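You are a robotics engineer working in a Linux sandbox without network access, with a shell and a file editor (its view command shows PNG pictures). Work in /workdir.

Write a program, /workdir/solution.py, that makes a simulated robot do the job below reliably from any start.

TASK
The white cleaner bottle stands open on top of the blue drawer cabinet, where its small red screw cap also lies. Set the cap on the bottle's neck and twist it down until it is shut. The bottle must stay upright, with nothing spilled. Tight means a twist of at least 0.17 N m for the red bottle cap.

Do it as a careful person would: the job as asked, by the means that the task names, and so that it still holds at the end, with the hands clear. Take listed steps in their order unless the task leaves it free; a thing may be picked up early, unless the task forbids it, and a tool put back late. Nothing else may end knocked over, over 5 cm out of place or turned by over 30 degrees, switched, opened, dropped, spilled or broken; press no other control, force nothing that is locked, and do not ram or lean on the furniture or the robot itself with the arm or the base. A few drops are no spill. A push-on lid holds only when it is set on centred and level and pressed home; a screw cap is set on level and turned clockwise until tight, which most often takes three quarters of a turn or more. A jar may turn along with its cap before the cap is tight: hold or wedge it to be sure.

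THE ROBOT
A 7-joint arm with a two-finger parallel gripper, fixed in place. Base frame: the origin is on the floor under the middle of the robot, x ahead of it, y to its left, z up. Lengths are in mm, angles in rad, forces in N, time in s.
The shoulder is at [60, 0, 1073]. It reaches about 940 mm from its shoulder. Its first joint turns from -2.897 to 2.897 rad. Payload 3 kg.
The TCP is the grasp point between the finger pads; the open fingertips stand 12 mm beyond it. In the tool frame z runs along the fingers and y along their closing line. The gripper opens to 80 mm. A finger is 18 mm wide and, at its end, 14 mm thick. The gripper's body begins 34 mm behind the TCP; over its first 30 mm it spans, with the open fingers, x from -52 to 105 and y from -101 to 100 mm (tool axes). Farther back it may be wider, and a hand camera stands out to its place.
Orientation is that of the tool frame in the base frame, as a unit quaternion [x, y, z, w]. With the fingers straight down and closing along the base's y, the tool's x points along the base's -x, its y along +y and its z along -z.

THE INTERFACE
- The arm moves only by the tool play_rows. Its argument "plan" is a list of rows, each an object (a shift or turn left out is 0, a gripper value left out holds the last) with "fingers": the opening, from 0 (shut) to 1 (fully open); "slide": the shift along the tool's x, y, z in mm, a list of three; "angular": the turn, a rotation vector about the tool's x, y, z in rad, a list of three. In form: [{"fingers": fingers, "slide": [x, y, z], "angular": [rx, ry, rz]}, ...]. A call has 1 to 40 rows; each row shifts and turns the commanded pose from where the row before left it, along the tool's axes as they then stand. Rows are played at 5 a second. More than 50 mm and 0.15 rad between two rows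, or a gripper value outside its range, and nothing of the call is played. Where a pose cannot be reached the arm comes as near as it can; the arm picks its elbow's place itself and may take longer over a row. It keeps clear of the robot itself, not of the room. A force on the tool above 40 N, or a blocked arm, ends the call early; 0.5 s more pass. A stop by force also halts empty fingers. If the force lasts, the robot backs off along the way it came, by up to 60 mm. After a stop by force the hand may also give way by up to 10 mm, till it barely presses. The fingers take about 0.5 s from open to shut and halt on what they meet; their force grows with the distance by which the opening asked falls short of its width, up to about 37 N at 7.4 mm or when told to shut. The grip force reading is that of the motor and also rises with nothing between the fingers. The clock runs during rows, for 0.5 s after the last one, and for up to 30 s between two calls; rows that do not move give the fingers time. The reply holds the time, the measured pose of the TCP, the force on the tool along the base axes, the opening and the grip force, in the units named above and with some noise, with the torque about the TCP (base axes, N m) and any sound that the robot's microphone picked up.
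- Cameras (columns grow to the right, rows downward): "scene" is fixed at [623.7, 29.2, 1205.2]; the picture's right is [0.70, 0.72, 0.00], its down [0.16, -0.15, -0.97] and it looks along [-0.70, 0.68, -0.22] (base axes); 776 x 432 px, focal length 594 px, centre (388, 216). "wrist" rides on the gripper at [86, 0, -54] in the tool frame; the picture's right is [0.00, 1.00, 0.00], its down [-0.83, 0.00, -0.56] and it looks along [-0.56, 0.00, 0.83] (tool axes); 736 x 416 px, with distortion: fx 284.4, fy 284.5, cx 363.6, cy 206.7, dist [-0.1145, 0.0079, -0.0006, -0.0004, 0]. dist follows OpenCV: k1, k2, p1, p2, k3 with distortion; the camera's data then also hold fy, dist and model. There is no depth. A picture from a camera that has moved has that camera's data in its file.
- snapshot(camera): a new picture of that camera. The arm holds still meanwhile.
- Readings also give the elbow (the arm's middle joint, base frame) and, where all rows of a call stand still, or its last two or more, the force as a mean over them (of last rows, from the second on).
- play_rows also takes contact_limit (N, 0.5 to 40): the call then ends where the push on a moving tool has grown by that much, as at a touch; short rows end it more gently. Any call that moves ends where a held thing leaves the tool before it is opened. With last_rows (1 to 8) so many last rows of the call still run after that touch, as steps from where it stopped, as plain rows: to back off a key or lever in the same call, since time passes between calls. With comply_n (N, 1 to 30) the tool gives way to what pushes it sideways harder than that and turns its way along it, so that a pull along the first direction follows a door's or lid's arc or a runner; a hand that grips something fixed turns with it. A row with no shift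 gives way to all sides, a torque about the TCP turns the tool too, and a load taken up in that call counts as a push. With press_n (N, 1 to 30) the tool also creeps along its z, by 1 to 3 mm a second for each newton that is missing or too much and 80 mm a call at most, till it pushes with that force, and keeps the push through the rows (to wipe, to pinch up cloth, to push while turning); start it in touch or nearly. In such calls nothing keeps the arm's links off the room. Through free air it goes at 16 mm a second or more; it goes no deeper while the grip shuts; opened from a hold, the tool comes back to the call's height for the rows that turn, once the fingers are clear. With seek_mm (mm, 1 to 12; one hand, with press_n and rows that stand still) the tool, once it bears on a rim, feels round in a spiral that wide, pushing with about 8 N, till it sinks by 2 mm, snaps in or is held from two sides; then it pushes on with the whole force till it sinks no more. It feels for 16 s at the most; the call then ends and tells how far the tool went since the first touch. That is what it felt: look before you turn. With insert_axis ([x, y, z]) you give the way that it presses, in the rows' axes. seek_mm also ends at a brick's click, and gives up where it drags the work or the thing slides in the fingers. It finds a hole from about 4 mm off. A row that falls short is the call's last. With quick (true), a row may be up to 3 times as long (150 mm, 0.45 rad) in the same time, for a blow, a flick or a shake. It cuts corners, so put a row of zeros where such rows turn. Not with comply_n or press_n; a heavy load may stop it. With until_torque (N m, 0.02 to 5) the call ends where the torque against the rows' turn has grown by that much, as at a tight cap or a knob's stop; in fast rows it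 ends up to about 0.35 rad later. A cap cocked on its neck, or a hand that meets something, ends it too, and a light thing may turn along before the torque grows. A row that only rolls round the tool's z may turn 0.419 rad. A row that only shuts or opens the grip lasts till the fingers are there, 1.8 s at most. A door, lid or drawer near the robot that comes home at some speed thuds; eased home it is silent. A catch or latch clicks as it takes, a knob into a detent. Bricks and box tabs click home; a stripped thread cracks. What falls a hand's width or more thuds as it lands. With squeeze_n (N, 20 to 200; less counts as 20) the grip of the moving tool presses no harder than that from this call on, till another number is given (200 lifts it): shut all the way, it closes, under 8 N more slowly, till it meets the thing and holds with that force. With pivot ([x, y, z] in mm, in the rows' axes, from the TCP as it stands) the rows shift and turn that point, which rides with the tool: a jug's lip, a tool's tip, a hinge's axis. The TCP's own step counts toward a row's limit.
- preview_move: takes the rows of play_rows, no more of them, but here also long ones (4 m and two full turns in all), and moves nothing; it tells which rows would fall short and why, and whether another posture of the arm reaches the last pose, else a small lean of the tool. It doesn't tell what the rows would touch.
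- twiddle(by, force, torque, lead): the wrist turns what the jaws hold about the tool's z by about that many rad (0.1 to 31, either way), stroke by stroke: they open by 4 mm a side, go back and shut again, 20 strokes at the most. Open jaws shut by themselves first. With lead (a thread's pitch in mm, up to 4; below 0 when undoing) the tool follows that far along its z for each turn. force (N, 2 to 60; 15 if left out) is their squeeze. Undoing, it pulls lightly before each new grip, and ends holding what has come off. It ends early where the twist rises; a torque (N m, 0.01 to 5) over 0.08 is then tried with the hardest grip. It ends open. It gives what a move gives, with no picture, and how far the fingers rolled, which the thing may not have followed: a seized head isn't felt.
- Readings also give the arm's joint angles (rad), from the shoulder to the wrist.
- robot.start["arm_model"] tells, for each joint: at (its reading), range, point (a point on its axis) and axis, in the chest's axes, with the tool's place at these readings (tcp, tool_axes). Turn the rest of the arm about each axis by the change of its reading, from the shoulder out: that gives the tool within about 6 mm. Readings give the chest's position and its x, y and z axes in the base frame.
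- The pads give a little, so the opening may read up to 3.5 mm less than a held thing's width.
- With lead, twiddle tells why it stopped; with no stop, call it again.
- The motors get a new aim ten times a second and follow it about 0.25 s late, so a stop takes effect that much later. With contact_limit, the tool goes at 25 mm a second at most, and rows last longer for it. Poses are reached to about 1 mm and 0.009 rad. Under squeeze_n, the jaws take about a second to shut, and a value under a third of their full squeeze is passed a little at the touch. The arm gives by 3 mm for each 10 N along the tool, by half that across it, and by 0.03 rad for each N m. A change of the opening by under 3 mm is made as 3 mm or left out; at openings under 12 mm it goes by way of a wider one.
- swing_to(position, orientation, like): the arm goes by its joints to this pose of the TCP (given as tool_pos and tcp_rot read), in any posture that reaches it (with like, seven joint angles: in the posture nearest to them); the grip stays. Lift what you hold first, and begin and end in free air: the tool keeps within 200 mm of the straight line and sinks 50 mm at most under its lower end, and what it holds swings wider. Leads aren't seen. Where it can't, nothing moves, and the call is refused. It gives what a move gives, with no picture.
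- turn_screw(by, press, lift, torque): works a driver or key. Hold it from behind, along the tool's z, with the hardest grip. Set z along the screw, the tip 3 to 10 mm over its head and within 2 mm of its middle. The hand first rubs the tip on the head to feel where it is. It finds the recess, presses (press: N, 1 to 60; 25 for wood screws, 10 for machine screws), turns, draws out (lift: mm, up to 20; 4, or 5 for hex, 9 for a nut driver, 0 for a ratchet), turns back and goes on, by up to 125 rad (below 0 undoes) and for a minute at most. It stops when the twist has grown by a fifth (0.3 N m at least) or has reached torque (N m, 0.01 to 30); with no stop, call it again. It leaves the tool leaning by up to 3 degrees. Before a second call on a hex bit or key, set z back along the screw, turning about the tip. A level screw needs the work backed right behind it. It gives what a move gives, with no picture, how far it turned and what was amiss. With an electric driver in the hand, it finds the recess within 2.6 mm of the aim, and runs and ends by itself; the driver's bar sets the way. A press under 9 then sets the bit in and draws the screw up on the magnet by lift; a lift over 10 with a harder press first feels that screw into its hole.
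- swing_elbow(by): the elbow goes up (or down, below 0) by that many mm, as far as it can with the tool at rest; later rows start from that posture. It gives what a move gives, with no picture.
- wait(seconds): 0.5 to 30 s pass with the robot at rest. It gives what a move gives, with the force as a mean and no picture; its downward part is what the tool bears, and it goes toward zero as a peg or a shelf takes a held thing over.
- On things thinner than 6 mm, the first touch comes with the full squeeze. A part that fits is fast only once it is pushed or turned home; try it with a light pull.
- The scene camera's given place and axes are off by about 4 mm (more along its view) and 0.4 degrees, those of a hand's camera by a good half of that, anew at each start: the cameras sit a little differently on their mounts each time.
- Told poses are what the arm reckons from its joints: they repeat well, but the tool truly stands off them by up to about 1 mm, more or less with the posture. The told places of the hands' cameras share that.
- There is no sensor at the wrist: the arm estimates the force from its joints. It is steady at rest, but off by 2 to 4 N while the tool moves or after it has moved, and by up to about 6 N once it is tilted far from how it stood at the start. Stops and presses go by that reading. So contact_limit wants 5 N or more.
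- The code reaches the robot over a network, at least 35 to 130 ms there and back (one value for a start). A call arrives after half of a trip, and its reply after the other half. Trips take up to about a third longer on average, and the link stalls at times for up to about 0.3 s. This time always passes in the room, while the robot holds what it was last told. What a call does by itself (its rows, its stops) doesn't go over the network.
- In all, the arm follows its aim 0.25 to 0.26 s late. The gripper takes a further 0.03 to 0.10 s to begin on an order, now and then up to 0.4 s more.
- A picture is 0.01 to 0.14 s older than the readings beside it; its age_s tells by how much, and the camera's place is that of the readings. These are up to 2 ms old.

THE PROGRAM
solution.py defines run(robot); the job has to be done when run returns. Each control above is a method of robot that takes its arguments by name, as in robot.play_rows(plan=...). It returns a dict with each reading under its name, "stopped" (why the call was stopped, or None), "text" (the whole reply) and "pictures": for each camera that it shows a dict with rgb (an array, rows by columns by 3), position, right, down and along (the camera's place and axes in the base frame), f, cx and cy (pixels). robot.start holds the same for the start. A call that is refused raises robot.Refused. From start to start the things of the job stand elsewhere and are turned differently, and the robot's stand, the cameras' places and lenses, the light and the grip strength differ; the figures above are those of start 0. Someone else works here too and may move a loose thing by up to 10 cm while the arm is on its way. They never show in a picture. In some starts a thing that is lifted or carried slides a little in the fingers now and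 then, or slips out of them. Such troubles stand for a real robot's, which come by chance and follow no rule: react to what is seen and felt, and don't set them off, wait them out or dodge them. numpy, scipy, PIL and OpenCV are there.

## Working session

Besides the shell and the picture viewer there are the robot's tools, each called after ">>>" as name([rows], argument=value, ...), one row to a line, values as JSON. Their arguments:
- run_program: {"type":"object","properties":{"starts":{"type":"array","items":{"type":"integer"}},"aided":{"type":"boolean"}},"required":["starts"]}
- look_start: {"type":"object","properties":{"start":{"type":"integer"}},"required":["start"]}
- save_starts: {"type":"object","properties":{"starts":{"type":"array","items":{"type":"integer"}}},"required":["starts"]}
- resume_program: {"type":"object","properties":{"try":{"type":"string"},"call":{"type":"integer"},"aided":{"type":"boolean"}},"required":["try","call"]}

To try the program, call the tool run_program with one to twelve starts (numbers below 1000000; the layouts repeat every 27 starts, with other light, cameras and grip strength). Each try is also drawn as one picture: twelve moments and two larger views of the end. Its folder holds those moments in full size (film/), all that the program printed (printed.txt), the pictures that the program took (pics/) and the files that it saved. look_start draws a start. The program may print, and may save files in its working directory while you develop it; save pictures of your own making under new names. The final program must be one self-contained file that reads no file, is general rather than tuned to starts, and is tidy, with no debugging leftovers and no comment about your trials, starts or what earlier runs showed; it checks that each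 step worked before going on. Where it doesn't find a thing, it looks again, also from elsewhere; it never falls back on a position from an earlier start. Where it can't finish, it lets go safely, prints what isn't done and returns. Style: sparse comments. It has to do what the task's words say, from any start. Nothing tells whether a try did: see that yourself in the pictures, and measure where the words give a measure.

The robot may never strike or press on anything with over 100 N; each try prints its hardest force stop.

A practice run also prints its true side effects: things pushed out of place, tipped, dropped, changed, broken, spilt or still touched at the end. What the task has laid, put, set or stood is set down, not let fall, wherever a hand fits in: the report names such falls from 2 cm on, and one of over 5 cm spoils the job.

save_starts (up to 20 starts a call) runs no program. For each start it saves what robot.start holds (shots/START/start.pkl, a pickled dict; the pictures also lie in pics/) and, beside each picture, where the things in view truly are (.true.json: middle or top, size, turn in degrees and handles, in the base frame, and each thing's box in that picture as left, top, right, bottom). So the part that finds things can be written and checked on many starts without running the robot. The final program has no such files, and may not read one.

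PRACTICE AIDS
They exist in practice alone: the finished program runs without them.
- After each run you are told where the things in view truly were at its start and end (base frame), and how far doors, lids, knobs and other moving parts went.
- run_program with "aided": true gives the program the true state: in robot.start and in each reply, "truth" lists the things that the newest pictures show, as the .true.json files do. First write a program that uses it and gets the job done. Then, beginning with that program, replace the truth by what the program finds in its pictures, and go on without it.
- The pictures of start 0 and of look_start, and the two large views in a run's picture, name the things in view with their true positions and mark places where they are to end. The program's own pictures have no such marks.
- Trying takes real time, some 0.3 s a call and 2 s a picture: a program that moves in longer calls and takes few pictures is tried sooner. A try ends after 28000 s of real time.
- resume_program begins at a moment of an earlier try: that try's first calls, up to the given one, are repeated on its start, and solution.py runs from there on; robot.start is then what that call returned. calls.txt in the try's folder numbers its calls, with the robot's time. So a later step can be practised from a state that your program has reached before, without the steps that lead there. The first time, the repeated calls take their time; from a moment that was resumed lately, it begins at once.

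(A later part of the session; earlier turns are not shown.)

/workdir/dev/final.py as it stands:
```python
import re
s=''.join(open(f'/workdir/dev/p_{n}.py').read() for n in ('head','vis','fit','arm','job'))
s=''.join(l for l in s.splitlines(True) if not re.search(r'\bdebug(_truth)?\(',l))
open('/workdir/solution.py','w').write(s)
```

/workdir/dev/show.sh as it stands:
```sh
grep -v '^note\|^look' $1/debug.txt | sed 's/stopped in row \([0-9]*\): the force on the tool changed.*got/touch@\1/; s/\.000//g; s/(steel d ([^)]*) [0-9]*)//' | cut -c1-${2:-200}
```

```bash
cd /workdir; python dev/sum.py 046; python dev/final.py; awk 'length>120{print FILENAME": "FNR": "length}' solution.py; wc -l solution.py; python -m py_compile solution.py; sed -n '/^class Job/,$p' solution.py
```

```text
start333 G t15 | | | | WEAK | g.03/.29 (232) g.10/.35 (249) g.26/.96 (263) STOP( stopped in row 10: the force on the tool pas) g.29/.40 (263) g.24/.14 (264) | OK 0.24 N m.
start362 G t15 | | H [B@118s>115,739 t0] | | g.02/1.08 (233) g.08/.28 (249) g.19/.83 (263) g.20/1.25 (263) | g.27/.57 (263) | OK 0.27 N m.
start363 G t24 t24 t15 | | H [B@126s>420,409 t0] | | g-.05/1.27 (237) | g.09/.45 (253) g.18/.93 (262) g.14/.74 (261) g.21/.36 (263) g.25/.26 (263) | OK 0.25 N m.
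start364 G t23 t24 t23 t24 t24 t14 | | | | g.01/.33 (229) g.07/.24 (246) g.18/.52 (261) g.24/.82 (262) g.20/.65 (263) | OK 0.20 N m.
start365 G s t23 t14 | | | | g.03/.22 (219) g.04/.17 (237) g.14/.56 (253) g.21/.16 (259) g.24/.18 (262) g.25/.48 (262) | OK 0.25 N m.
start366 G t24 t23 t24 t23 t23 t24 t23 t23 t14 [B@123s>96,653 t0] | | | | g.02/.54 (230) g-.17/.20 (247) g.18/.46 (259) g.24/.54 (261) g.21/.25 (262) H | OK 0.21 N m.
start367 G t23 t24 t24 t24 t24 t24 t14 | | | | g.01/.44 (231) g.07/.32 (247) g.26/.17 (262) g.21/.33 (263) g.31/.50 (264) | OK 0.31 N m.
start368 G t24 t14 | | | | g.03/.31 (235) g.11/.29 (251) g.18/.82 (262) g.26/.30 (264) g.23/.81 (265) H | OK 0.23 N m.
1156 solution.py
class Job:
    def __init__(self, robot):
        self.robot, self.arm = robot, Arm(robot)
        self.mount = np.zeros(6)
        self.overviews, self.things, self.dishes = [], [], []
        self.cabinet = self.cap = self.ring = None
        self.held = None  # the cap's middle in the tool frame
        self.level_tilt = 0.0  # the tool's tilt that holds it upright
        self.border = 0.3  # how much larger the held cap looks than it is
        self.free_load = 0.0
        self.home = None  # where the bottle is kept once the cap is on
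        self.weak_grip = False

    # Looking

    def snapshot(self):
        view = View(self.robot.snapshot(camera="wrist")["pictures"]["wrist"], self.mount)
        for finger in fingers(self.arm.state["finger_gap"]):
            view.hidden |= view.mask(self.arm.place + finger @ self.arm.axes.T, 8)
        return view

    def note(self, view, fit, thing, size, level, tolerance):
        """Adds a sighting to `thing`, or starts a new one if it lies elsewhere now."""
        sight = view.told_place - fit.centre
        tolerance += sight @ sight / max(sight[2], 20) / 130
        if thing is None or np.linalg.norm(fit.centre - thing.centre) > tolerance or abs(fit.axis @ thing.axis) < 0.9:
            thing = Thing(size, level, fit.centre, fit.axis)
        if not thing.sightings:
            self.things.append(thing)
        thing.sightings.append((view, fit))
        return thing

    def look_for_cap(self, view, tolerance):
        if view.told_place[2] > TRAVEL - 10:
            self.overviews.append(view)
        guess, score = self.cabinet.spot_cap([view])
        fit = self.cap and trace_cap(view, self.cap.centre, self.cap.axis)
        if not fit and score > 35:
            fit = trace_loose_cap(view, guess, self.cap.axis if self.cap else UP - 2 * bearing(azimuth(guess)))
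        if fit:
            self.cap = self.note(view, fit, self.cap, CAP, resting_level(fit.axis), tolerance)
            self.cap.axis = resting_axis(top_end(view, fit.centre, fit.axis))
        return bool(fit)

    def look_for_ring(self, view, tolerance):
        cover = self.cap and self.cap.centre if self.held is None else self.cap_centre()
        guess, score = self.cabinet.spot_ring([view], cover)
        fit = self.ring and (score > 7 or self.held is not None) and trace_ring(view, self.ring.centre)
        if not fit and score > 7:
            fit = trace_ring(view, guess)
        if not fit or unit(view.told_place - fit.centre)[2] < 0.35:  # seen edge-on, its distance is uncertain
            return False
        self.ring = self.note(view, fit, self.ring, RING, RING_LEVEL, tolerance)
        return True

    def look(self, view=None, tolerance=3.0):
        """Updates the cap on the cabinet and the bottle; returns which of the two were seen."""
        view = view or self.snapshot()
        seen = self.held is None and self.look_for_cap(view, tolerance), self.look_for_ring(view, tolerance)
        adjust(self.mount, self.things)
        return seen

    def find_cabinet(self):
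        guesses = [guess for picture in self.robot.start["pictures"].values()
                   for guess in cap_guesses(View(picture, np.zeros(6)))]
        angles = [azimuth(centre) for _, centre in sorted(guesses, key=lambda guess: guess[0])[:2]]
        angles += [min(azimuth(self.arm.place), 1.5) - offset for offset in (0.0, 0.6)]
        self.arm.leave_mast()
        for angle in angles:
            place = np.r_[SHOULDER[:2], 1200] + 380 * bearing(angle)
            pose = (place, self.arm.pose[1], 0.0)
            if not (self.arm.can_reach(pose) and self.arm.move(pose)):
                continue
            views = []
            for wrist in (0.7, 0.0, -0.7):
                self.arm.move((place, yaw_for(place, wrist), 0.0))
                views.append(self.snapshot())
            cabinet = Cabinet(views, place + 270 * bearing(angle))
            if cabinet.score > 0.6:
                self.cabinet = cabinet
                for view in views:
                    self.look(view, tolerance=12.0)
                return
        raise Unfinished("the cabinet was not found")

    def stand_over(self, point, level, wrist):
        place = self.open_spot(point, level)
        self.travel((place, yaw_for(place, wrist), 0.0))

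    def search(self, found):
        """Looks down on the cabinet from further places until `found` holds."""
        for offset in [(0, 100), (-150, 150), (150, 150), (0, -100), (0, 250), (-150, -100), (150, -100)]:
            for wrist in (0.9, -0.9):
                if found():
                    return True
                self.stand_over(self.cabinet.middle + self.cabinet.axes @ [*offset, 0], 1090, wrist)
                self.look(tolerance=12.0)
        return found()

    def calibrate(self):
        """Views the bottle's ring from three sides, which tells how the camera sits on the hand."""
        if not self.search(lambda: self.ring is not None):
            raise Unfinished("the bottle was not found")
        sightings = []
        for wrist in (-1.0, 0.0, 1.0, 0.4, -0.6, -1.6, -0.2):
            self.stand_over(self.ring.centre, 1025, wrist)
            if self.look(tolerance=12.0)[1]:
                sightings.append(self.ring)
            if sightings.count(self.ring) >= 3:
                return
        raise Unfinished("the bottle's neck could not be made out")

    def find_ring(self):
        old, count = self.ring, len(self.ring.sightings)
        if not self.search(lambda: self.ring is not old or len(old.sightings) > count):
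            raise Unfinished("the bottle was lost from view")

    def find_dish(self):
        """The hand keeps clear both of where the dish stood at first and of where it was seen last."""
        spots = [self.cabinet.spot_dish(views) for views in (self.overviews[:6], self.overviews[-5:])]
        self.dishes = [centre for centre, score in spots if score > 0.08]

    # Moving about

    def open_spot(self, point, level):
        """The nearest place where the upright hand can turn freely."""
        place = np.r_[point[:2], level]
        place -= max(self.cabinet.local(place)[1] - HOUSING[1] + 135, 0) * self.cabinet.axes[:, 1]
        return place - max(np.linalg.norm((place - SHOULDER)[:2]) - 745, 0) * bearing(azimuth(place))

    def way(self, pose):
        """Waypoints to a pose above the things, turning the hand only where it has room."""
        place, yaw, tilt = self.arm.pose
        place[2] = max(place[2], TRAVEL)
        if abs(pose[1] - yaw) + abs(pose[2] - tilt) < 0.15 and np.linalg.norm((pose[0] - place)[:2]) < 20:
            return [pose]
        return [(self.open_spot(place, place[2]), yaw, 0.0), (self.open_spot(pose[0], pose[0][2]), pose[1], 0.0), pose]

    def rise(self):
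        return self.arm.place[2] > TRAVEL - 3 or self.arm.move(at_level(self.arm.pose, TRAVEL), step=20.0)

    def travel(self, pose):
        return self.rise() and self.arm.move(*self.way(pose), step=35.0 if self.held is None else 20.0)

    def clearance(self, pose):
        """The least distance of hand and wrist to the housing and, on a straight way down, to the things."""
        joint, axis = wrist_joint(pose)
        wrist = np.vstack([circle(joint + side * axis, axis, 55, 16) for side in range(-90, 91, 30)])
        points = np.vstack([pose[0] + HAND @ attitude(*pose[1:]).T, wrist])
        distances = [self.cabinet.housing_distance(points).min(), wrist[:, 2].min() - TOP - 30]
        if pose[0][2] < RING_LEVEL:
            distances += [cylinder_distance(points, self.ring.centre, BOTTLE[0], TOP + 124),
                          cylinder_distance(points, self.ring.centre, RING[0], TOP + BOTTLE[1])]
            distances += [cylinder_distance(points, dish, DISH[0] + 4, TOP + DISH[1]) for dish in self.dishes]
        return min(distances)

    def first_reachable(self, options):
        """The cheapest of the (cost, pose) options that the arm can get to."""
        for cost, pose in sorted(options, key=lambda option: option[0])[:25]:
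            if self.arm.can_reach(*self.way(at_level(pose, TRAVEL)), pose):
                return pose
        return None

    def stroke(self, tilt):
        """The yaw from which the hand can turn clockwise on the bottle, and how far."""
        place = self.ring.centre + (SHUT + GRIP) * UP
        poses = [(place, yaw, tilt) for yaw in yaw_for(place, WRISTS)]
        labels, count = ndimage.label([in_reach(pose) and self.clearance(pose) > 12 for pose in poses])
        if not count:
            return None, 0.0
        free = WRISTS[labels == np.bincount(labels)[1:].argmax() + 1]
        first = np.clip(-STROKE / 2 - 0.2, free[0], max(free[-1] - STROKE, free[0]))
        return yaw_for(place, first), min(free[-1] - first, STROKE)

    def tilt_costs(self):
        spans = {tilt: self.stroke(tilt)[1] for tilt in TILTS}
        return {tilt: 25 * abs(tilt) + 15 * max(1.3 - span, 0) for tilt, span in spans.items() if span > 0.3}

    # Fetching the cap

    def upright_grasps(self):
        """Grasps whose tilt also suits the turning on the bottle, each with its cost."""
        for tilt, cost in self.tilt_costs().items():
            place = np.r_[self.cap.centre[:2], max(CAP_LEVEL + GRIP, lowest(tilt))]
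            for yaw in yaw_for(place, WRISTS):
                yield cost, (place, yaw, tilt)

    def righting_grasps(self):
        """Grasps of a fallen cap, costed by how far from upright it would be once the hand has tilted."""
        centre, axis = self.cap.centre, self.cap.axis
        yaws = yaw_for(centre, WRISTS)
        if not axis[2]:
            heading = np.arctan2(axis[1], axis[0]) + np.pi * np.arange(-1, 5)
            yaws = heading[(heading > yaws.min()) & (heading < yaws.max())]
        for yaw, tilt in itertools.product(yaws, np.r_[TILTS, TILT_RANGE[0], 0.78]):
            gain = TILT_RANGE[1] - tilt if axis[2] or lean(axis, yaw) > 0 else tilt - TILT_RANGE[0]
            cost = 4 * tilt - (60 if axis[2] else 20) * gain  # a low camera sees which end is open
            yield cost, tip_grasp(centre, yaw, tilt)

    def plan_grasp(self):
        options = []
        for cost, pose in self.upright_grasps() if self.cap.axis[2] > 0 else self.righting_grasps():
            room = self.clearance(pose) if in_reach(pose) else 0
            bottle_unseen = (self.ring.centre - pose[0]) @ bearing(pose[1]) > 40
            if room > 3:
                cost += 200 / min(room, 25) + abs(pose[1] - yaw_for(pose[0], -0.4)) + 3 * bottle_unseen
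                options.append((cost, pose))
        return self.first_reachable(options)

    def pick(self):
        """One go at grasping the cap; gives up early if something does not lie as it was planned for."""
        if not self.search(lambda: self.cap is not None):
            raise Unfinished("the cap was not found on the cabinet")
        self.find_dish()
        self.rise()
        cap, axis, ring, pose = self.cap, self.cap.axis, self.ring, self.plan_grasp()
        if pose is None:
            self.cap = None
            return False
        offset, level = pose[0] - cap.centre, pose[0][2] + CLOTH * self.cabinet.has_cloth(cap.centre)
        self.travel(at_level(pose, TRAVEL))
        self.arm.grip(OPEN)
        for height in (45.0, 0.0):
            if not self.look()[0]:
                self.cap = None
            self.find_dish()
            if self.cap is not cap or cap.axis @ axis < 0.98 or self.ring is not ring or self.clearance(pose) < 1:
                return False
            if not self.arm.move(at_level((cap.centre + offset, *pose[1:]), level + height), step=5.0, contact_limit=8):
                return False
        return self.grip_standing() if axis[2] > 0 else self.close_on(cap.centre, cap.axis)

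    def close_on(self, centre, axis):
        """Shuts the fingers, which centres the cap between them."""
        self.arm.grip(0.0)
        self.cap = None
        if not self.arm.holding:
            self.arm.grip(OPEN)
            return False
        self.hold(centre, axis)
        self.held[1] = 0.0
        return True

    def grip_standing(self):
        """Grips the upright cap; the pictures before and after tell how it shifted as the fingers shut."""
        cap, before = self.cap, self.snapshot()
        if not self.look(before)[0]:
            self.cap = None
        if self.cap is not cap or cap.axis[2] <= 0:
            return False
        axis = cap.sightings[-1][1].axis
        if not self.close_on(cap.centre, axis):
            return False
        after = self.snapshot()
        before.hidden |= after.hidden
        still = trace(before, cap.centre, axis, CAP, UP, reach=0, limit=1.5)
        shifted = still and trace(after, self.cap_centre(), self.cap_axis(), CAP, np.cross(self.arm.axes[:, 1], UP),
                                  border=still.border, limit=1.5)
        if not shifted:
            self.arm.grip(OPEN)
            self.held = None
            return False
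        self.border = still.border
        self.hold(shifted.centre, axis)
        return True

    def hold(self, centre, axis):
        place, yaw, tilt = self.arm.pose
        self.held = (centre - place) @ self.arm.axes
        self.level_tilt = tilt + (np.pi if axis[2] < -0.9 else lean(axis, yaw))

    def cap_centre(self):
        return self.arm.place + self.arm.axes @ self.held

    def cap_axis(self):
        return self.arm.axes @ attitude(0.0, self.level_tilt)[2]

    def cap_pose(self, centre, yaw, tilt=None):
        """The pose that holds the cap at `centre`, upright unless another tilt is given."""
        tilt = self.level_tilt if tilt is None else tilt
        return centre - attitude(yaw, tilt) @ self.held, yaw, tilt

    def check_hold(self, view):
        """Follows any sliding in the fingers; returns whether the cap is still well held."""
        centre, axis, across = self.cap_centre(), self.cap_axis(), self.arm.axes[:, 1]
        fit = self.arm.holding and trace(view, centre, axis, CAP, [4 * UP, across], 0.1 * across,
                                         reach=26, border=self.border, limit=1.5)
        if not fit:
            return False
        self.hold(np.r_[centre[:2], fit.centre[2]], fit.axis if fit.axis @ axis < np.cos(0.09) else axis)
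        return True

    def cloth_margin(self, pose):
        """Extra height where the fingers or the low side of the tilted hand would come down on the cloth."""
        place, yaw, tilt = pose
        return 9.0 * any(self.cabinet.has_cloth(place - back * np.sin(tilt) * bearing(yaw)) for back in (0, 85))

    def resting_poses(self):
        """Poses that set the held cap down as nearly upright as the hand can tilt, each with its cost."""
        tilt = np.clip(self.level_tilt, *TILT_RANGE)
        level = resting_level(turn([0, self.level_tilt - tilt, 0]) @ UP)
        for spot in grid(self.cabinet.middle, self.cabinet.angle, (280, 350), 70.0, level).reshape(-1, 3):
            for yaw in yaw_for(spot, WRISTS[2:-2:3]):
                pose = self.cap_pose(spot, yaw, tilt)
                margin = self.cloth_margin(pose)
                pose = at_level(pose, max(pose[0][2], lowest(tilt) + margin))
                poses = [pose, (pose[0], yaw, TILT_RANGE[0])]
                room = min(map(self.clearance, poses)) if all(map(in_reach, poses)) else 0
                if room > 10:
                    remote = np.linalg.norm(self.cabinet.local(spot)) / 50
                    yield abs(yaw - yaw_for(spot, -0.8)) + remote + 2 * margin - min(room, 50) / 5, pose

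    def put_down(self):
        """Sets a held cap back on the cabinet and opens the fingers."""
        if self.arm.holding:
            self.rise()
            pose = self.first_reachable(self.resting_poses())
            if pose is None:
                raise Unfinished("there is no room to put the cap down")
            level, floor = pose[0][2], lowest(pose[2]) + self.cloth_margin(pose) - 1
            above = at_level(pose, level + 25)
            if self.travel(at_level(pose, TRAVEL)) and self.arm.move(above, step=5.0, contact_limit=8):
                self.arm.move(at_level(pose, max(level - 4, floor)), step=2.0, contact_limit=6)
                axis = resting_axis(self.cap_axis())
                self.cap = Thing(CAP, resting_level(axis), np.r_[self.cap_centre()[:2], resting_level(axis)], axis)
        self.arm.ease_open()
        self.held = None

    def regrasp_lying(self):
        """Swings the open fingers round a cap just laid on its side, so that it cannot roll away, and grips anew."""
        cap, (_, yaw, tilt) = self.cap, self.arm.pose
        if cap is None or cap.axis[2] or tilt < 0:
            return
        swing = [tip_grasp(cap.centre, yaw, part) for part in np.linspace(tilt, TILT_RANGE[0], 12)[1:]]
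        fit = self.arm.move(*swing, contact_limit=12) and trace(
            self.snapshot(), cap.centre, cap.axis, CAP, [*SIDEWAYS, 2 * UP], reach=26, border=self.border, limit=1.5)
        if fit and np.linalg.norm(fit.centre - cap.centre) < 15:
            self.arm.move(tip_grasp(fit.centre, yaw, TILT_RANGE[0]), step=3.0, contact_limit=8)
            self.close_on(fit.centre, cap.axis)

    # Setting it on the neck

    def hover(self):
        """Brings the cap down to just above the neck, watching both; returns the yaw, or None."""
        for _ in range(6):
            ring, (yaw, _) = self.ring, self.stroke(self.level_tilt)
            if yaw is None:
                return None
            self.travel(at_level(self.cap_pose(ring.centre, yaw), TRAVEL))
            for height in (18.0, 6.0, None):
                view = self.snapshot()
                if not self.check_hold(view):
                    return None
                if not self.look(view)[1]:
                    self.find_ring()
                    break
                if self.ring is not ring:
                    break
                if height is None:
                    return yaw
                self.arm.move(self.cap_pose(ring.centre + (ON_RIM + height) * UP, yaw), step=10.0)
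        return None

    def touch_down(self, target, yaw):
        """Lowers the cap; returns whether it came to bear on something."""
        self.arm.settle(self.cap_pose(target + (ON_RIM + 4) * UP, yaw))
        self.free_load = self.arm.load
        for _ in range(3):
            self.arm.move(self.cap_pose(target + (SHUT - 3) * UP, yaw), step=2.0, contact_limit=6)
            if self.cap_centre()[2] < target[2] + ON_RIM + 2:
                break
        return self.cap_centre()[2] > target[2] + SHUT - 1.5

    def seat(self):
        """Lowers the cap on the neck; where it lands on the rim, it is lifted and tried close by."""
        search = None
        for _ in range(16):
            if search is None:
                yaw = self.hover()
                if yaw is None:
                    return False
                ring, search = self.ring, NeckSearch(yaw)
            touched = self.touch_down(ring.centre + search.aim(), yaw)
            view = self.snapshot()
            if not self.check_hold(view):
                return False
            if touched and self.cap_centre()[2] < ring.centre[2] + SHUT + 6:
                return True
            if touched and self.look(view)[1] and self.ring is ring:
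                search.missed(self.cap_centre() - ring.centre, view.told_place - self.cap_centre())
            else:
                search = None
            self.arm.move(at_level(self.arm.pose, self.arm.place[2] + 5), step=3.0)
        return False

    # Screwing it down

    def hold_on_bottle(self, centre, axis):
        """Cap and bottle are one now, and centred between the fingers."""
        self.hold(centre, axis)
        self.held[1] = 0.0
        self.ring.centre[:2] = self.cap_centre()[:2]
        if self.home is None or np.linalg.norm((self.home - self.ring.centre)[:2]) > 30:
            self.home = self.cabinet.within(self.ring.centre, BOTTLE[0] + 12)

    def press(self, force):
        """Sets the press on the cap in small steps, centring anew as the arm bends; False if the fingers slid."""
        for _ in range(22):
            missing = force - self.arm.load
            aside = (self.ring.centre - self.cap_centre()) * [1, 1, 0]
            if missing > -1.5 and self.cap_centre()[2] < self.ring.centre[2] + SHUT - 3.5:
                return False
            if abs(missing) < 1.5 and np.linalg.norm(aside) < 0.6:
                break
            target = self.cap_centre() + 0.7 * aside - np.clip(0.4 * missing, -2.0, 2.0) * UP
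            self.arm.play(self.arm.rows([self.cap_pose(target, self.arm.pose[1])], 0.8) + [{}])
        return True

    def twist(self, angle):
        """Turns the cap clockwise about its own axis."""
        done = self.arm.play([{"angular": (-self.arm.axes[2] * angle / 10).tolist()}] * 10, pivot=self.held.tolist())
        return done

    def feel_twist(self, angle):
        """Twists and returns the torque; its reading has an offset, so only what fades at rest counts."""
        if not self.twist(angle):
            return 0.0
        strained = self.arm.state["wrist_torque"][2]
        self.arm.wait(7.0)
        self.arm.wait(1.0)
        return strained - self.arm.state["wrist_torque"][2]

    def release(self):
        """Takes the press off and opens; a bottle that has crept away is eased back first."""
        self.press(self.free_load + 1)
        astray = (self.home - self.ring.centre) * [1, 1, 0]
        if self.arm.holding and np.linalg.norm(astray) > 5:
            self.ring.centre += astray
            self.arm.move(self.cap_pose(self.cap_centre() + astray, self.arm.pose[1]), step=1.0, contact_limit=8)
        self.arm.ease_open()
        self.held = None

    def inspect(self):
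        """Finds the capped bottle again; returns the cap's height over the ring, or None."""
        view = self.snapshot()
        middle = self.ring.centre + (SHUT + 7) / 2 * UP
        for guess in (middle, self.cabinet.spot_cap([view], middle[2])[0]):
            both = trace(view, guess, UP, (CAP[0], SHUT + 9), SIDEWAYS, reach=20, limit=2.0)
            ring = both and trace_ring(view, np.r_[both.centre[:2], self.ring.centre[2]], reach=0)
            cap = ring and trace(view, ring.centre + SHUT * UP, UP, CAP, 10 * UP,
                                 reach=5, facing=(-1.1, -0.4), border=self.border, limit=1.5)
            if cap and cap.centre[2] > ring.centre[2] + SHUT - 3:
                self.ring.centre = ring.centre
                return cap.centre[2] - ring.centre[2]
        return None

    def is_capped(self):
        """Whether a lost cap has dropped on the neck."""
        self.stand_over(self.ring.centre, 1025, 0.0)
        return self.inspect() is not None

    def find_capped(self):
        height = self.inspect()
        for wrist in (0.0, -1.0, 1.0):
            if height is None:
                self.stand_over(self.ring.centre, 1040, wrist)
                height = self.inspect()
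        if height is None:
            raise Unfinished("the cap was not seen on the bottle")
        return height

    def over_cap(self):
        """Brings the open hand to the start of a stroke, above the cap; returns the stroke's length."""
        costs = self.tilt_costs()
        if not costs:
            raise Unfinished("there is no room to turn the cap")
        tilt = min(costs, key=costs.get)
        yaw, span = self.stroke(tilt)
        pose = (self.ring.centre + (SHUT + GRIP + 27) * UP, yaw, tilt)
        if abs(tilt - self.arm.pose[2]) > 0.05 or np.linalg.norm((pose[0] - self.arm.place)[:2]) > 15:
            self.travel(at_level(pose, TRAVEL))
        self.arm.move(at_level(self.arm.pose, pose[0][2]), pose, step=15.0)
        return span

    def grip_on_bottle(self, centre):
        _, yaw, tilt = self.arm.pose
        pose = (centre + (GRIP + 4 * abs(tilt)) * UP, yaw, tilt)
        if self.arm.move(at_level(pose, pose[0][2] + 20), pose, step=5.0, contact_limit=8):
            self.arm.settle(pose)
            self.free_load = self.arm.load
            self.arm.grip(0.0)
        if not self.arm.holding:
            raise Unfinished("the cap could not be gripped on the bottle")
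        self.hold_on_bottle(centre, UP)

    def rest_on_top(self, centre):
        """Brings the fingertips over the cap's top, to turn it by friction where a grip would slide."""
        _, yaw, self.level_tilt = self.arm.pose
        lower_edge = np.array([-np.clip(90 * self.level_tilt, -9, 9), 0, 12])
        self.held = lower_edge - CAP[1] / 2 * attitude(0.0, self.level_tilt)[2]
        self.arm.grip(NARROW)
        self.arm.settle(self.cap_pose(centre + 4 * UP, yaw))
        self.free_load = self.arm.load

    def regrip(self):
        """Takes hold of the cap again at the start of a stroke; returns the stroke's length."""
        for _ in range(4):
            span = self.over_cap()
            height = self.find_capped()
            if np.linalg.norm((self.ring.centre - self.arm.place)[:2]) < 10:
                break
        else:
            raise Unfinished("the bottle does not stay in place")
        take_hold = self.rest_on_top if self.weak_grip else self.grip_on_bottle
        take_hold(self.ring.centre + np.clip(height, SHUT, SHUT + 3) * UP)
        return span

    def tighten(self, span):
        """Turns in strokes until the cap has felt tight three times; returns the last torque felt.

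        Pressing down keeps the bottle from turning along.
        """
        turned = torque = tight = 0
        for _ in range(60):
            free = turned < FREE_TURN
            if span >= 0.15 and not self.press(LIGHT_PRESS if free else PRESS):
                self.weak_grip, span = True, 0.0
            if span < 0.15:
                self.release()
                span = self.regrip()
                continue
            step = min(span, 0.5 if free else 0.15 if torque > 0.12 else 0.3)
            span, turned = span - step, turned + step
            if free:
                self.twist(step)
                continue
            torque = self.feel_twist(step)
            tight += torque >= TIGHT
            if tight == 3:
                self.release()
                return torque
            if np.linalg.norm((self.cap_centre() - self.ring.centre)[:2]) > 1.2:
                span = 0.0
        raise Unfinished("the cap is on the bottle but did not come tight")

    def set_cap(self):
        """Gets the cap on the neck and ends holding it there; returns how far the hand can turn."""
        for _ in range(25):
            if self.held is None and self.cap is None and self.is_capped():
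                return self.regrip()
            if self.held is None and not self.pick():
                continue
            if self.cap_axis()[2] > 0.9 and self.seat():
                self.hold_on_bottle(self.ring.centre + SEATED * UP, self.cap_axis())
                return self.stroke(self.level_tilt)[1]
            self.put_down()
            self.regrasp_lying()
        raise Unfinished("the cap could not be set on the bottle")

    def do(self):
        self.find_cabinet()
        self.calibrate()
        torque = self.tighten(self.set_cap())
        self.arm.move(at_level(self.arm.pose, self.arm.place[2] + 25), step=10.0)
        if self.find_capped() > SHUT + 2:
            raise Unfinished("the cap turned tight but does not look fully down")
        return torque

    def let_go(self):
        if self.held is not None:
            self.put_down() if self.home is None else self.release()
        if self.cabinet is not None:
            self.travel((self.open_spot(self.arm.place, 1120), self.arm.pose[1], 0.0))


def run(robot):
    job = Job(robot)
    try:
        print(f"The cap is on the bottle and tight, at about {job.do():.2f} N m.")
    except (Unfinished, robot.Refused) as trouble:
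        print("Not done:", trouble)
    try:
        job.let_go()
    except (Unfinished, robot.Refused) as trouble:
        print("The hand could not be taken clear:", trouble)
```

```bash
cd /workdir; for r in 033 034 035 036 037 038 040 041 044 045 046; do echo -n "$r: "; python dev/sum.py $r 2>/dev/null | python -c "
import sys,re
print([len(re.findall(r' t2\d',l)) for l in sys.stdin])"; done; for s in 366 367; do sh dev/show.sh runs/046_start$s 200 | grep -v '^dish\|^hollow\|^settle\|^STOP\|^option' | awk '/^press/{exit} {print}' | tail -n +9 | cut -c1-150; grep '^look' runs/046_start$s/debug.txt | sed -n '6p;9p;12p;$p'; done
```

```text
033: [0, 0, 0, 0, 0, 2, 4, 0, 0, 8, 2, 0]
034: [0, 1, 1, 0, 10, 2, 0, 2, 0, 1, 2, 1]
035: [0]
036: [0]
037: [5, 0, 0, 0, 0, 2, 0, 2, 1, 0, 9, 2]
038: [0, 0, 0, 0, 2, 1, 0, 9]
040: [0, 3, 0, 2, 0, 1, 1, 2]
041: [0, 6, 0, 2, 0, 0, 1, 2]
044: [0, 0, 3, 1, 0, 0, 0, 0]
045: [0, 1, 0, 6, 1, 0, 0, 0, 0, 4, 4, 0]
046: [0, 0, 2, 5, 1, 8, 6, 1]
PIC 26.900 ([224.2, 669.3, 1000.3] 6.075 0.004) -1.534 ((cleaner (90 643 874) 0) (red bot (224 670 808) 0) )
PIC 34 ([224.5, 669.5, 858.6] 6.073 -0.004) -1.518 ((cleaner (90 643 874) 0) (red bot (224 670 808) 0) )
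PIC 37.100 ([223.9, 669.0, 814.0] 6.067 0.004) -1.494 ((cleaner (90 643 874) 0) (red bot (224 670 808) 0) )
held [0.135, 0.0, 6.399] 28.700
PIC 38.600 ([223.9, 668.9, 813.9] 6.067 0.004) -1.494 ((cleaner (90 643 874) 0) (red bot (224 668 809) 0) )
shifted 0.417 ([-0.835, -0.137, -0.004] 1.253)
PIC 44.400 ([90.6, 642.4, 1000.1] 5.821 -0.004) -1.103 ((cleaner (90 643 874) 0) (red bot (90 642 995) 0) )
hold (-0.647 1.359 -0.061 0.281 34) 28.800
PIC 45.900 ([90.6, 641.8, 981.2] 5.813 0.006) -1.084 ((cleaner (90 643 874) 0) (red bot (91 641 976) 0) )
hold (-0.114 1.096 -0.075 0.242 32) 28.800
PIC 47.400 ([90.7, 640.9, 969.8] 5.813 0.006) -1.080 ((cleaner (90 643 874) 0) (red bot (91 641 964) 0) )
hold (0.551 1.211 -0.062 0.266 32) 28.800
touch [0.0, 0.0, 0.0] [-0.29, 0.92, 23.98] (0.100 0.700 -0.200) touch@6
PIC 51 ([90.3, 642.6, 961.9] 5.819 0.007) -1.084 ((cleaner (90 643 874) 0) (red bot (90 642 956) 0) )
hold (-0.454 1.147 -0.055 0.312 33) 28.800
miss [-0.29, 0.91, 23.53] 0.713 -1.647
touch [-1.675, 0.565, 0.0] [-1.67, 1.27, 22.83] (-0.700 0.100 1.300) touch@6
PIC 56 ([88.9, 642.9, 961.2] 5.819 0.005) -1.077 ((cleaner (90 643 874) 0) (red bot (89 642 956) 0) )
hold (0.366 1.458 -0.048 0.252 34) 28.800
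miss [-1.68, 1.28, 23.22] 0.710 -2.084
touch [-1.9, 0.119, 0.0] [-1.81, 0.94, 23.52] (-1.800 0.200 1.900) touch@6
PIC 62.700 ([88.8, 642.6, 961.5] 5.819 0.004) -1.077 ((cleaner (90 643 874) 0) (red bot (89 642 956) 0) )
hold (-0.202 1.262 -0.052 0.298 33) 28.800
miss [-1.8, 0.93, 23.33] 0.712 -1.922
touch [-1.454, -0.106, 0.0] [-1.0, 0.63, 23.03] (0.600 0.600 0.600) touch@7
PIC 71.200 ([89.6, 642.3, 961.2] 5.819 0.004) -1.075 ((cleaner (90 643 874) 0) (red bot (90 642 956) 0) )
hold (-0.037 1.113 -0.048 0.251 33) 28.800
miss [-1.01, 0.64, 22.99] 0.711 -2.400
touch [-2.682, 0.234, 0.0] [-2.68, 0.3, 23.09] (-1 0.500 3.300) touch@7
PIC 76.500 ([87.9, 641.9, 961.3] 5.811 0.004) -1.061 ((cleaner (90 643 874) 0) (red bot (88 641 956) 1) )
hold (0.193 1.355 -0.052 0.283 33) 28.800
miss [-2.68, 0.31, 23.31] 0.710 -1.953
touch [-1.343, -0.442, 0.0] [-1.54, -0.41, 23.52] (0.800 1.100 2.100) touch@6
PIC 88 ([89.1, 641.2, 961.5] 5.815 -0.002) -1.073 ((cleaner (90 643 874) 0) (red bot (89 641 956) 0) )
hold (-0.331 1.407 -0.054 0.248 34) 28.800
miss [-1.55, -0.4, 23.19] 0.700 -2.156
touch [-1.669, 2.242, 0.0] [-2.03, 2.41, 23.19] (-0.400 -0.700 1.500) touch@6
PIC 94.700 ([88.6, 644.0, 961.5] 5.817 -0.001) -1.070 ((cleaner (90 643 874) 0) (red bot (89 644 956) 0) )
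hold (0.024 1.189 -0.073 0.268 32) 28.600
miss [-2.03, 2.41, 23.2] 0.702 -2.138
touch [0.67, -0.338, 0.0] [0.6, 0.18, 23.19] (-1.100 0.900 1) touch@7
PIC 99.900 ([91.2, 641.8, 961.5] 5.817 0.006) -1.068 ((cleaner (90 643 874) 0) (red bot (91 641 956) 0) )
hold (0.258 1.203 -0.061 0.219 32) 28.600
miss [0.61, 0.17, 23.44] 0.712 -1.774
touch [-0.551, 2.238, 0.0] [0.31, 2.37, 14.04] (0.500 0.200 -0.100) touch@11
PIC 110.800 ([90.9, 644.0, 952.1] 5.817 0.006) -1.061 ((cleaner (91 643 874) 0) (red bot (91 643 947) 0) )
hold (-0.143 1.621 -0.060 0.260 33) 28.600
DROPPED
TRUE rel 0 bottle -3 (97 654 875) 2 cap -21 (96 652 947) 2
PIC 123.200 ([90.0, 641.7, 1025.2] 4.661 0.004) 0.042 ((cleaner (96 653 874) 0) (red bot (96 653 946) 0) )
inspect 0.462 ([5.843, 9.893, 0.0] 0.137) (14.610 0.125)
PIC 127.200 ([95.6, 653.0, 977.0] 5.813 -0.006) -1.061 ((cleaner (96 653 874) 0) (red bot (96 653 946) 0) )
inspect 0.895 ([0.408, -0.382, 0.0] 0.159) (15.070 0.123)
TRUE rel 0 bottle -2 (95 652 874) 1 cap -20 (95 651 947) 1
look [0.57, 1.634, 0.878, -0.004, 0.007, 0.004] [223.94, 668.62, 807.64] [90.0, 641.93, 931.33]
look [0.641, 1.745, 0.616, -0.004, 0.007, 0.004] [224.03, 668.72, 807.5] [89.94, 641.94, 931.43]
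look [0.612, 1.812, 0.519, -0.004, 0.007, 0.003] None [90.0, 641.96, 931.31]
look [0.565, 1.772, 0.568, -0.004, 0.007, 0.004] None [90.01, 641.93, 931.27]
PIC 34.200 ([263.1, 669.7, 999.0] 6.117 0.004) -1.929 ((cleaner (147 683 874) 0) (red bot (264 670 808) 0) )
PIC 41 ([263.5, 669.7, 859.0] 6.117 -0.002) -1.998 ((cleaner (147 683 874) 0) (red bot (264 670 808) 0) )
PIC 44.100 ([262.0, 670.8, 814.8] 6.117 -0.004) -2.014 ((cleaner (147 683 874) 0) (red bot (264 670 808) 0) )
held [1.099, 0.0, 7.152] 28.800
PIC 45.600 ([262.0, 670.8, 814.9] 6.117 -0.004) -2.014 ((cleaner (147 683 874) 0) (red bot (264 670 808) 0) )
shifted 0.548 ([-0.507, -0.916, 0.002] 0.885)
PIC 51 ([145.1, 682.1, 999.2] 5.743 -0.004) -1.410 ((cleaner (147 683 874) 0) (red bot (147 681 992) 0) )
hold (-0.749 0.929 -0.060 0.297 34) 28.800
PIC 52.400 ([145.9, 683.4, 981.9] 5.734 -0.004) -1.408 ((cleaner (147 683 874) 0) (red bot (148 682 975) 0) )
hold (0.248 0.998 -0.052 0.251 34) 28.800
PIC 53.900 ([144.8, 683.0, 969.9] 5.734 -0.002) -1.412 ((cleaner (147 683 874) 0) (red bot (147 682 963) 0) )
hold (0.152 1.147 -0.063 0.272 34) 28.800
touch [0.0, 0.0, 0.0] [0.09, 0.1, 23.26] (-0.500 0.800 -0.800) touch@6
PIC 57.400 ([145.4, 682.9, 962.2] 5.736 -0.005) -1.417 ((cleaner (147 683 874) 0) (red bot (147 682 955) 0) )
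hold (-0.186 0.468 -0.048 0.219 35) 28.800
miss [0.09, 0.07, 23.12] 0.724 -2.180
touch [-1.709, 1.038, 0.0] [-1.23, 1.43, 23.72] (-0.300 0.100 -0.700) touch@6
PIC 62.300 ([144.1, 684.3, 962.8] 5.736 -0.003) -1.410 ((cleaner (147 683 874) 0) (red bot (146 683 956) 0) )
hold (0.092 0.949 -0.041 0.264 33) 28.800
miss [-1.23, 1.44, 23.79] 0.724 -1.263
touch [-1.328, 0.222, 0.0] [-1.46, 0.32, 23.79] (0 1 -0.200) touch@6
PIC 70.400 ([143.8, 683.2, 962.8] 5.736 0.006) -1.398 ((cleaner (147 683 874) 0) (red bot (146 682 956) 0) )
hold (0.508 0.831 -0.039 0.201 33) 28.800
miss [-1.45, 0.33, 24.26] 0.736 -0.594
touch [-0.473, -0.298, 0.0] [-0.51, 0.36, 24.26] (-0.300 0.600 0.400) touch@6
PIC 75.200 ([144.8, 683.2, 962.8] 5.736 -0.004) -1.401 ((cleaner (147 683 874) 0) (red bot (147 682 956) 0) )
hold (-0.847 0.908 -0.046 0.216 34) 28.800
miss [-0.52, 0.36, 23.43] 0.724 -1.757
touch [-2.396, 0.87, 0.0] [-1.62, 1.26, 23.53] (0 0.500 -0.100) touch@6
PIC 81.900 ([143.7, 684.1, 962.9] 5.736 -0.004) -1.393 ((cleaner (147 683 874) 0) (red bot (145 683 956) 0) )
hold (0.273 1.068 -0.039 0.216 33) 28.800
miss [-1.62, 1.28, 23.8] 0.724 -1.249
touch [-1.633, -0.763, 0.0] [-1.02, -0.32, 23.6] (-0.400 -0.200 -0.100) touch@6
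PIC 88.500 ([144.3, 682.5, 962.7] 5.745 -0.004) -1.396 ((cleaner (147 683 874) 0) (red bot (146 682 956) 0) )
hold (0.125 0.809 -0.043 0.228 34) 28.800
miss [-1.02, -0.32, 23.72] 0.724 -1.355
touch [-0.076, 1.801, 0.0] [0.79, 2.62, 14.42] (-0.400 -0.100 -1) touch@11
PIC 100.800 ([146.1, 685.4, 953.4] 5.736 -0.005) -1.384 ((cleaner (148 685 874) 0) (red bot (148 684 947) 0) )
hold (-0.059 0.911 -0.040 0.160 33) 28.800
DROPPED
TRUE rel 0 bottle 103 (148 684 874) 0 cap -22 (148 684 946) 0
PIC 112.400 ([145.1, 682.0, 1025.4] 4.585 -0.002) -0.264 ((cleaner (148 684 874) 0) (red bot (148 684 946) 0) )
inspect 0.395 ([0.863, 1.137, 0.0] 0.226) (14.696 0.068)
PIC 116.300 ([146.9, 684.1, 977.1] 5.738 0.006) -1.361 ((cleaner (148 684 874) 0) (red bot (148 684 946) 0) )
inspect 0.778 ([0.062, 0.063, 0.0] 0.099) (15.083 0.156)
TRUE rel 0 bottle 103 (148 684 874) 0 cap -22 (148 684 947) 0
look [-1.958, -1.84, -0.292, 0.001, 0.007, -0.004] [262.95, 669.72, 807.57] [145.73, 682.49, 931.54]
look [-1.992, -1.978, -0.081, 0.0, 0.007, -0.004] [262.9, 669.7, 807.75] [145.77, 682.48, 931.48]
look [-1.979, -1.914, -0.078, 0.0, 0.007, -0.004] None [145.8, 682.53, 931.43]
look [-2.001, -1.904, -0.091, 0.0, 0.007, -0.004] None [145.8, 682.52, 931.44]
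```

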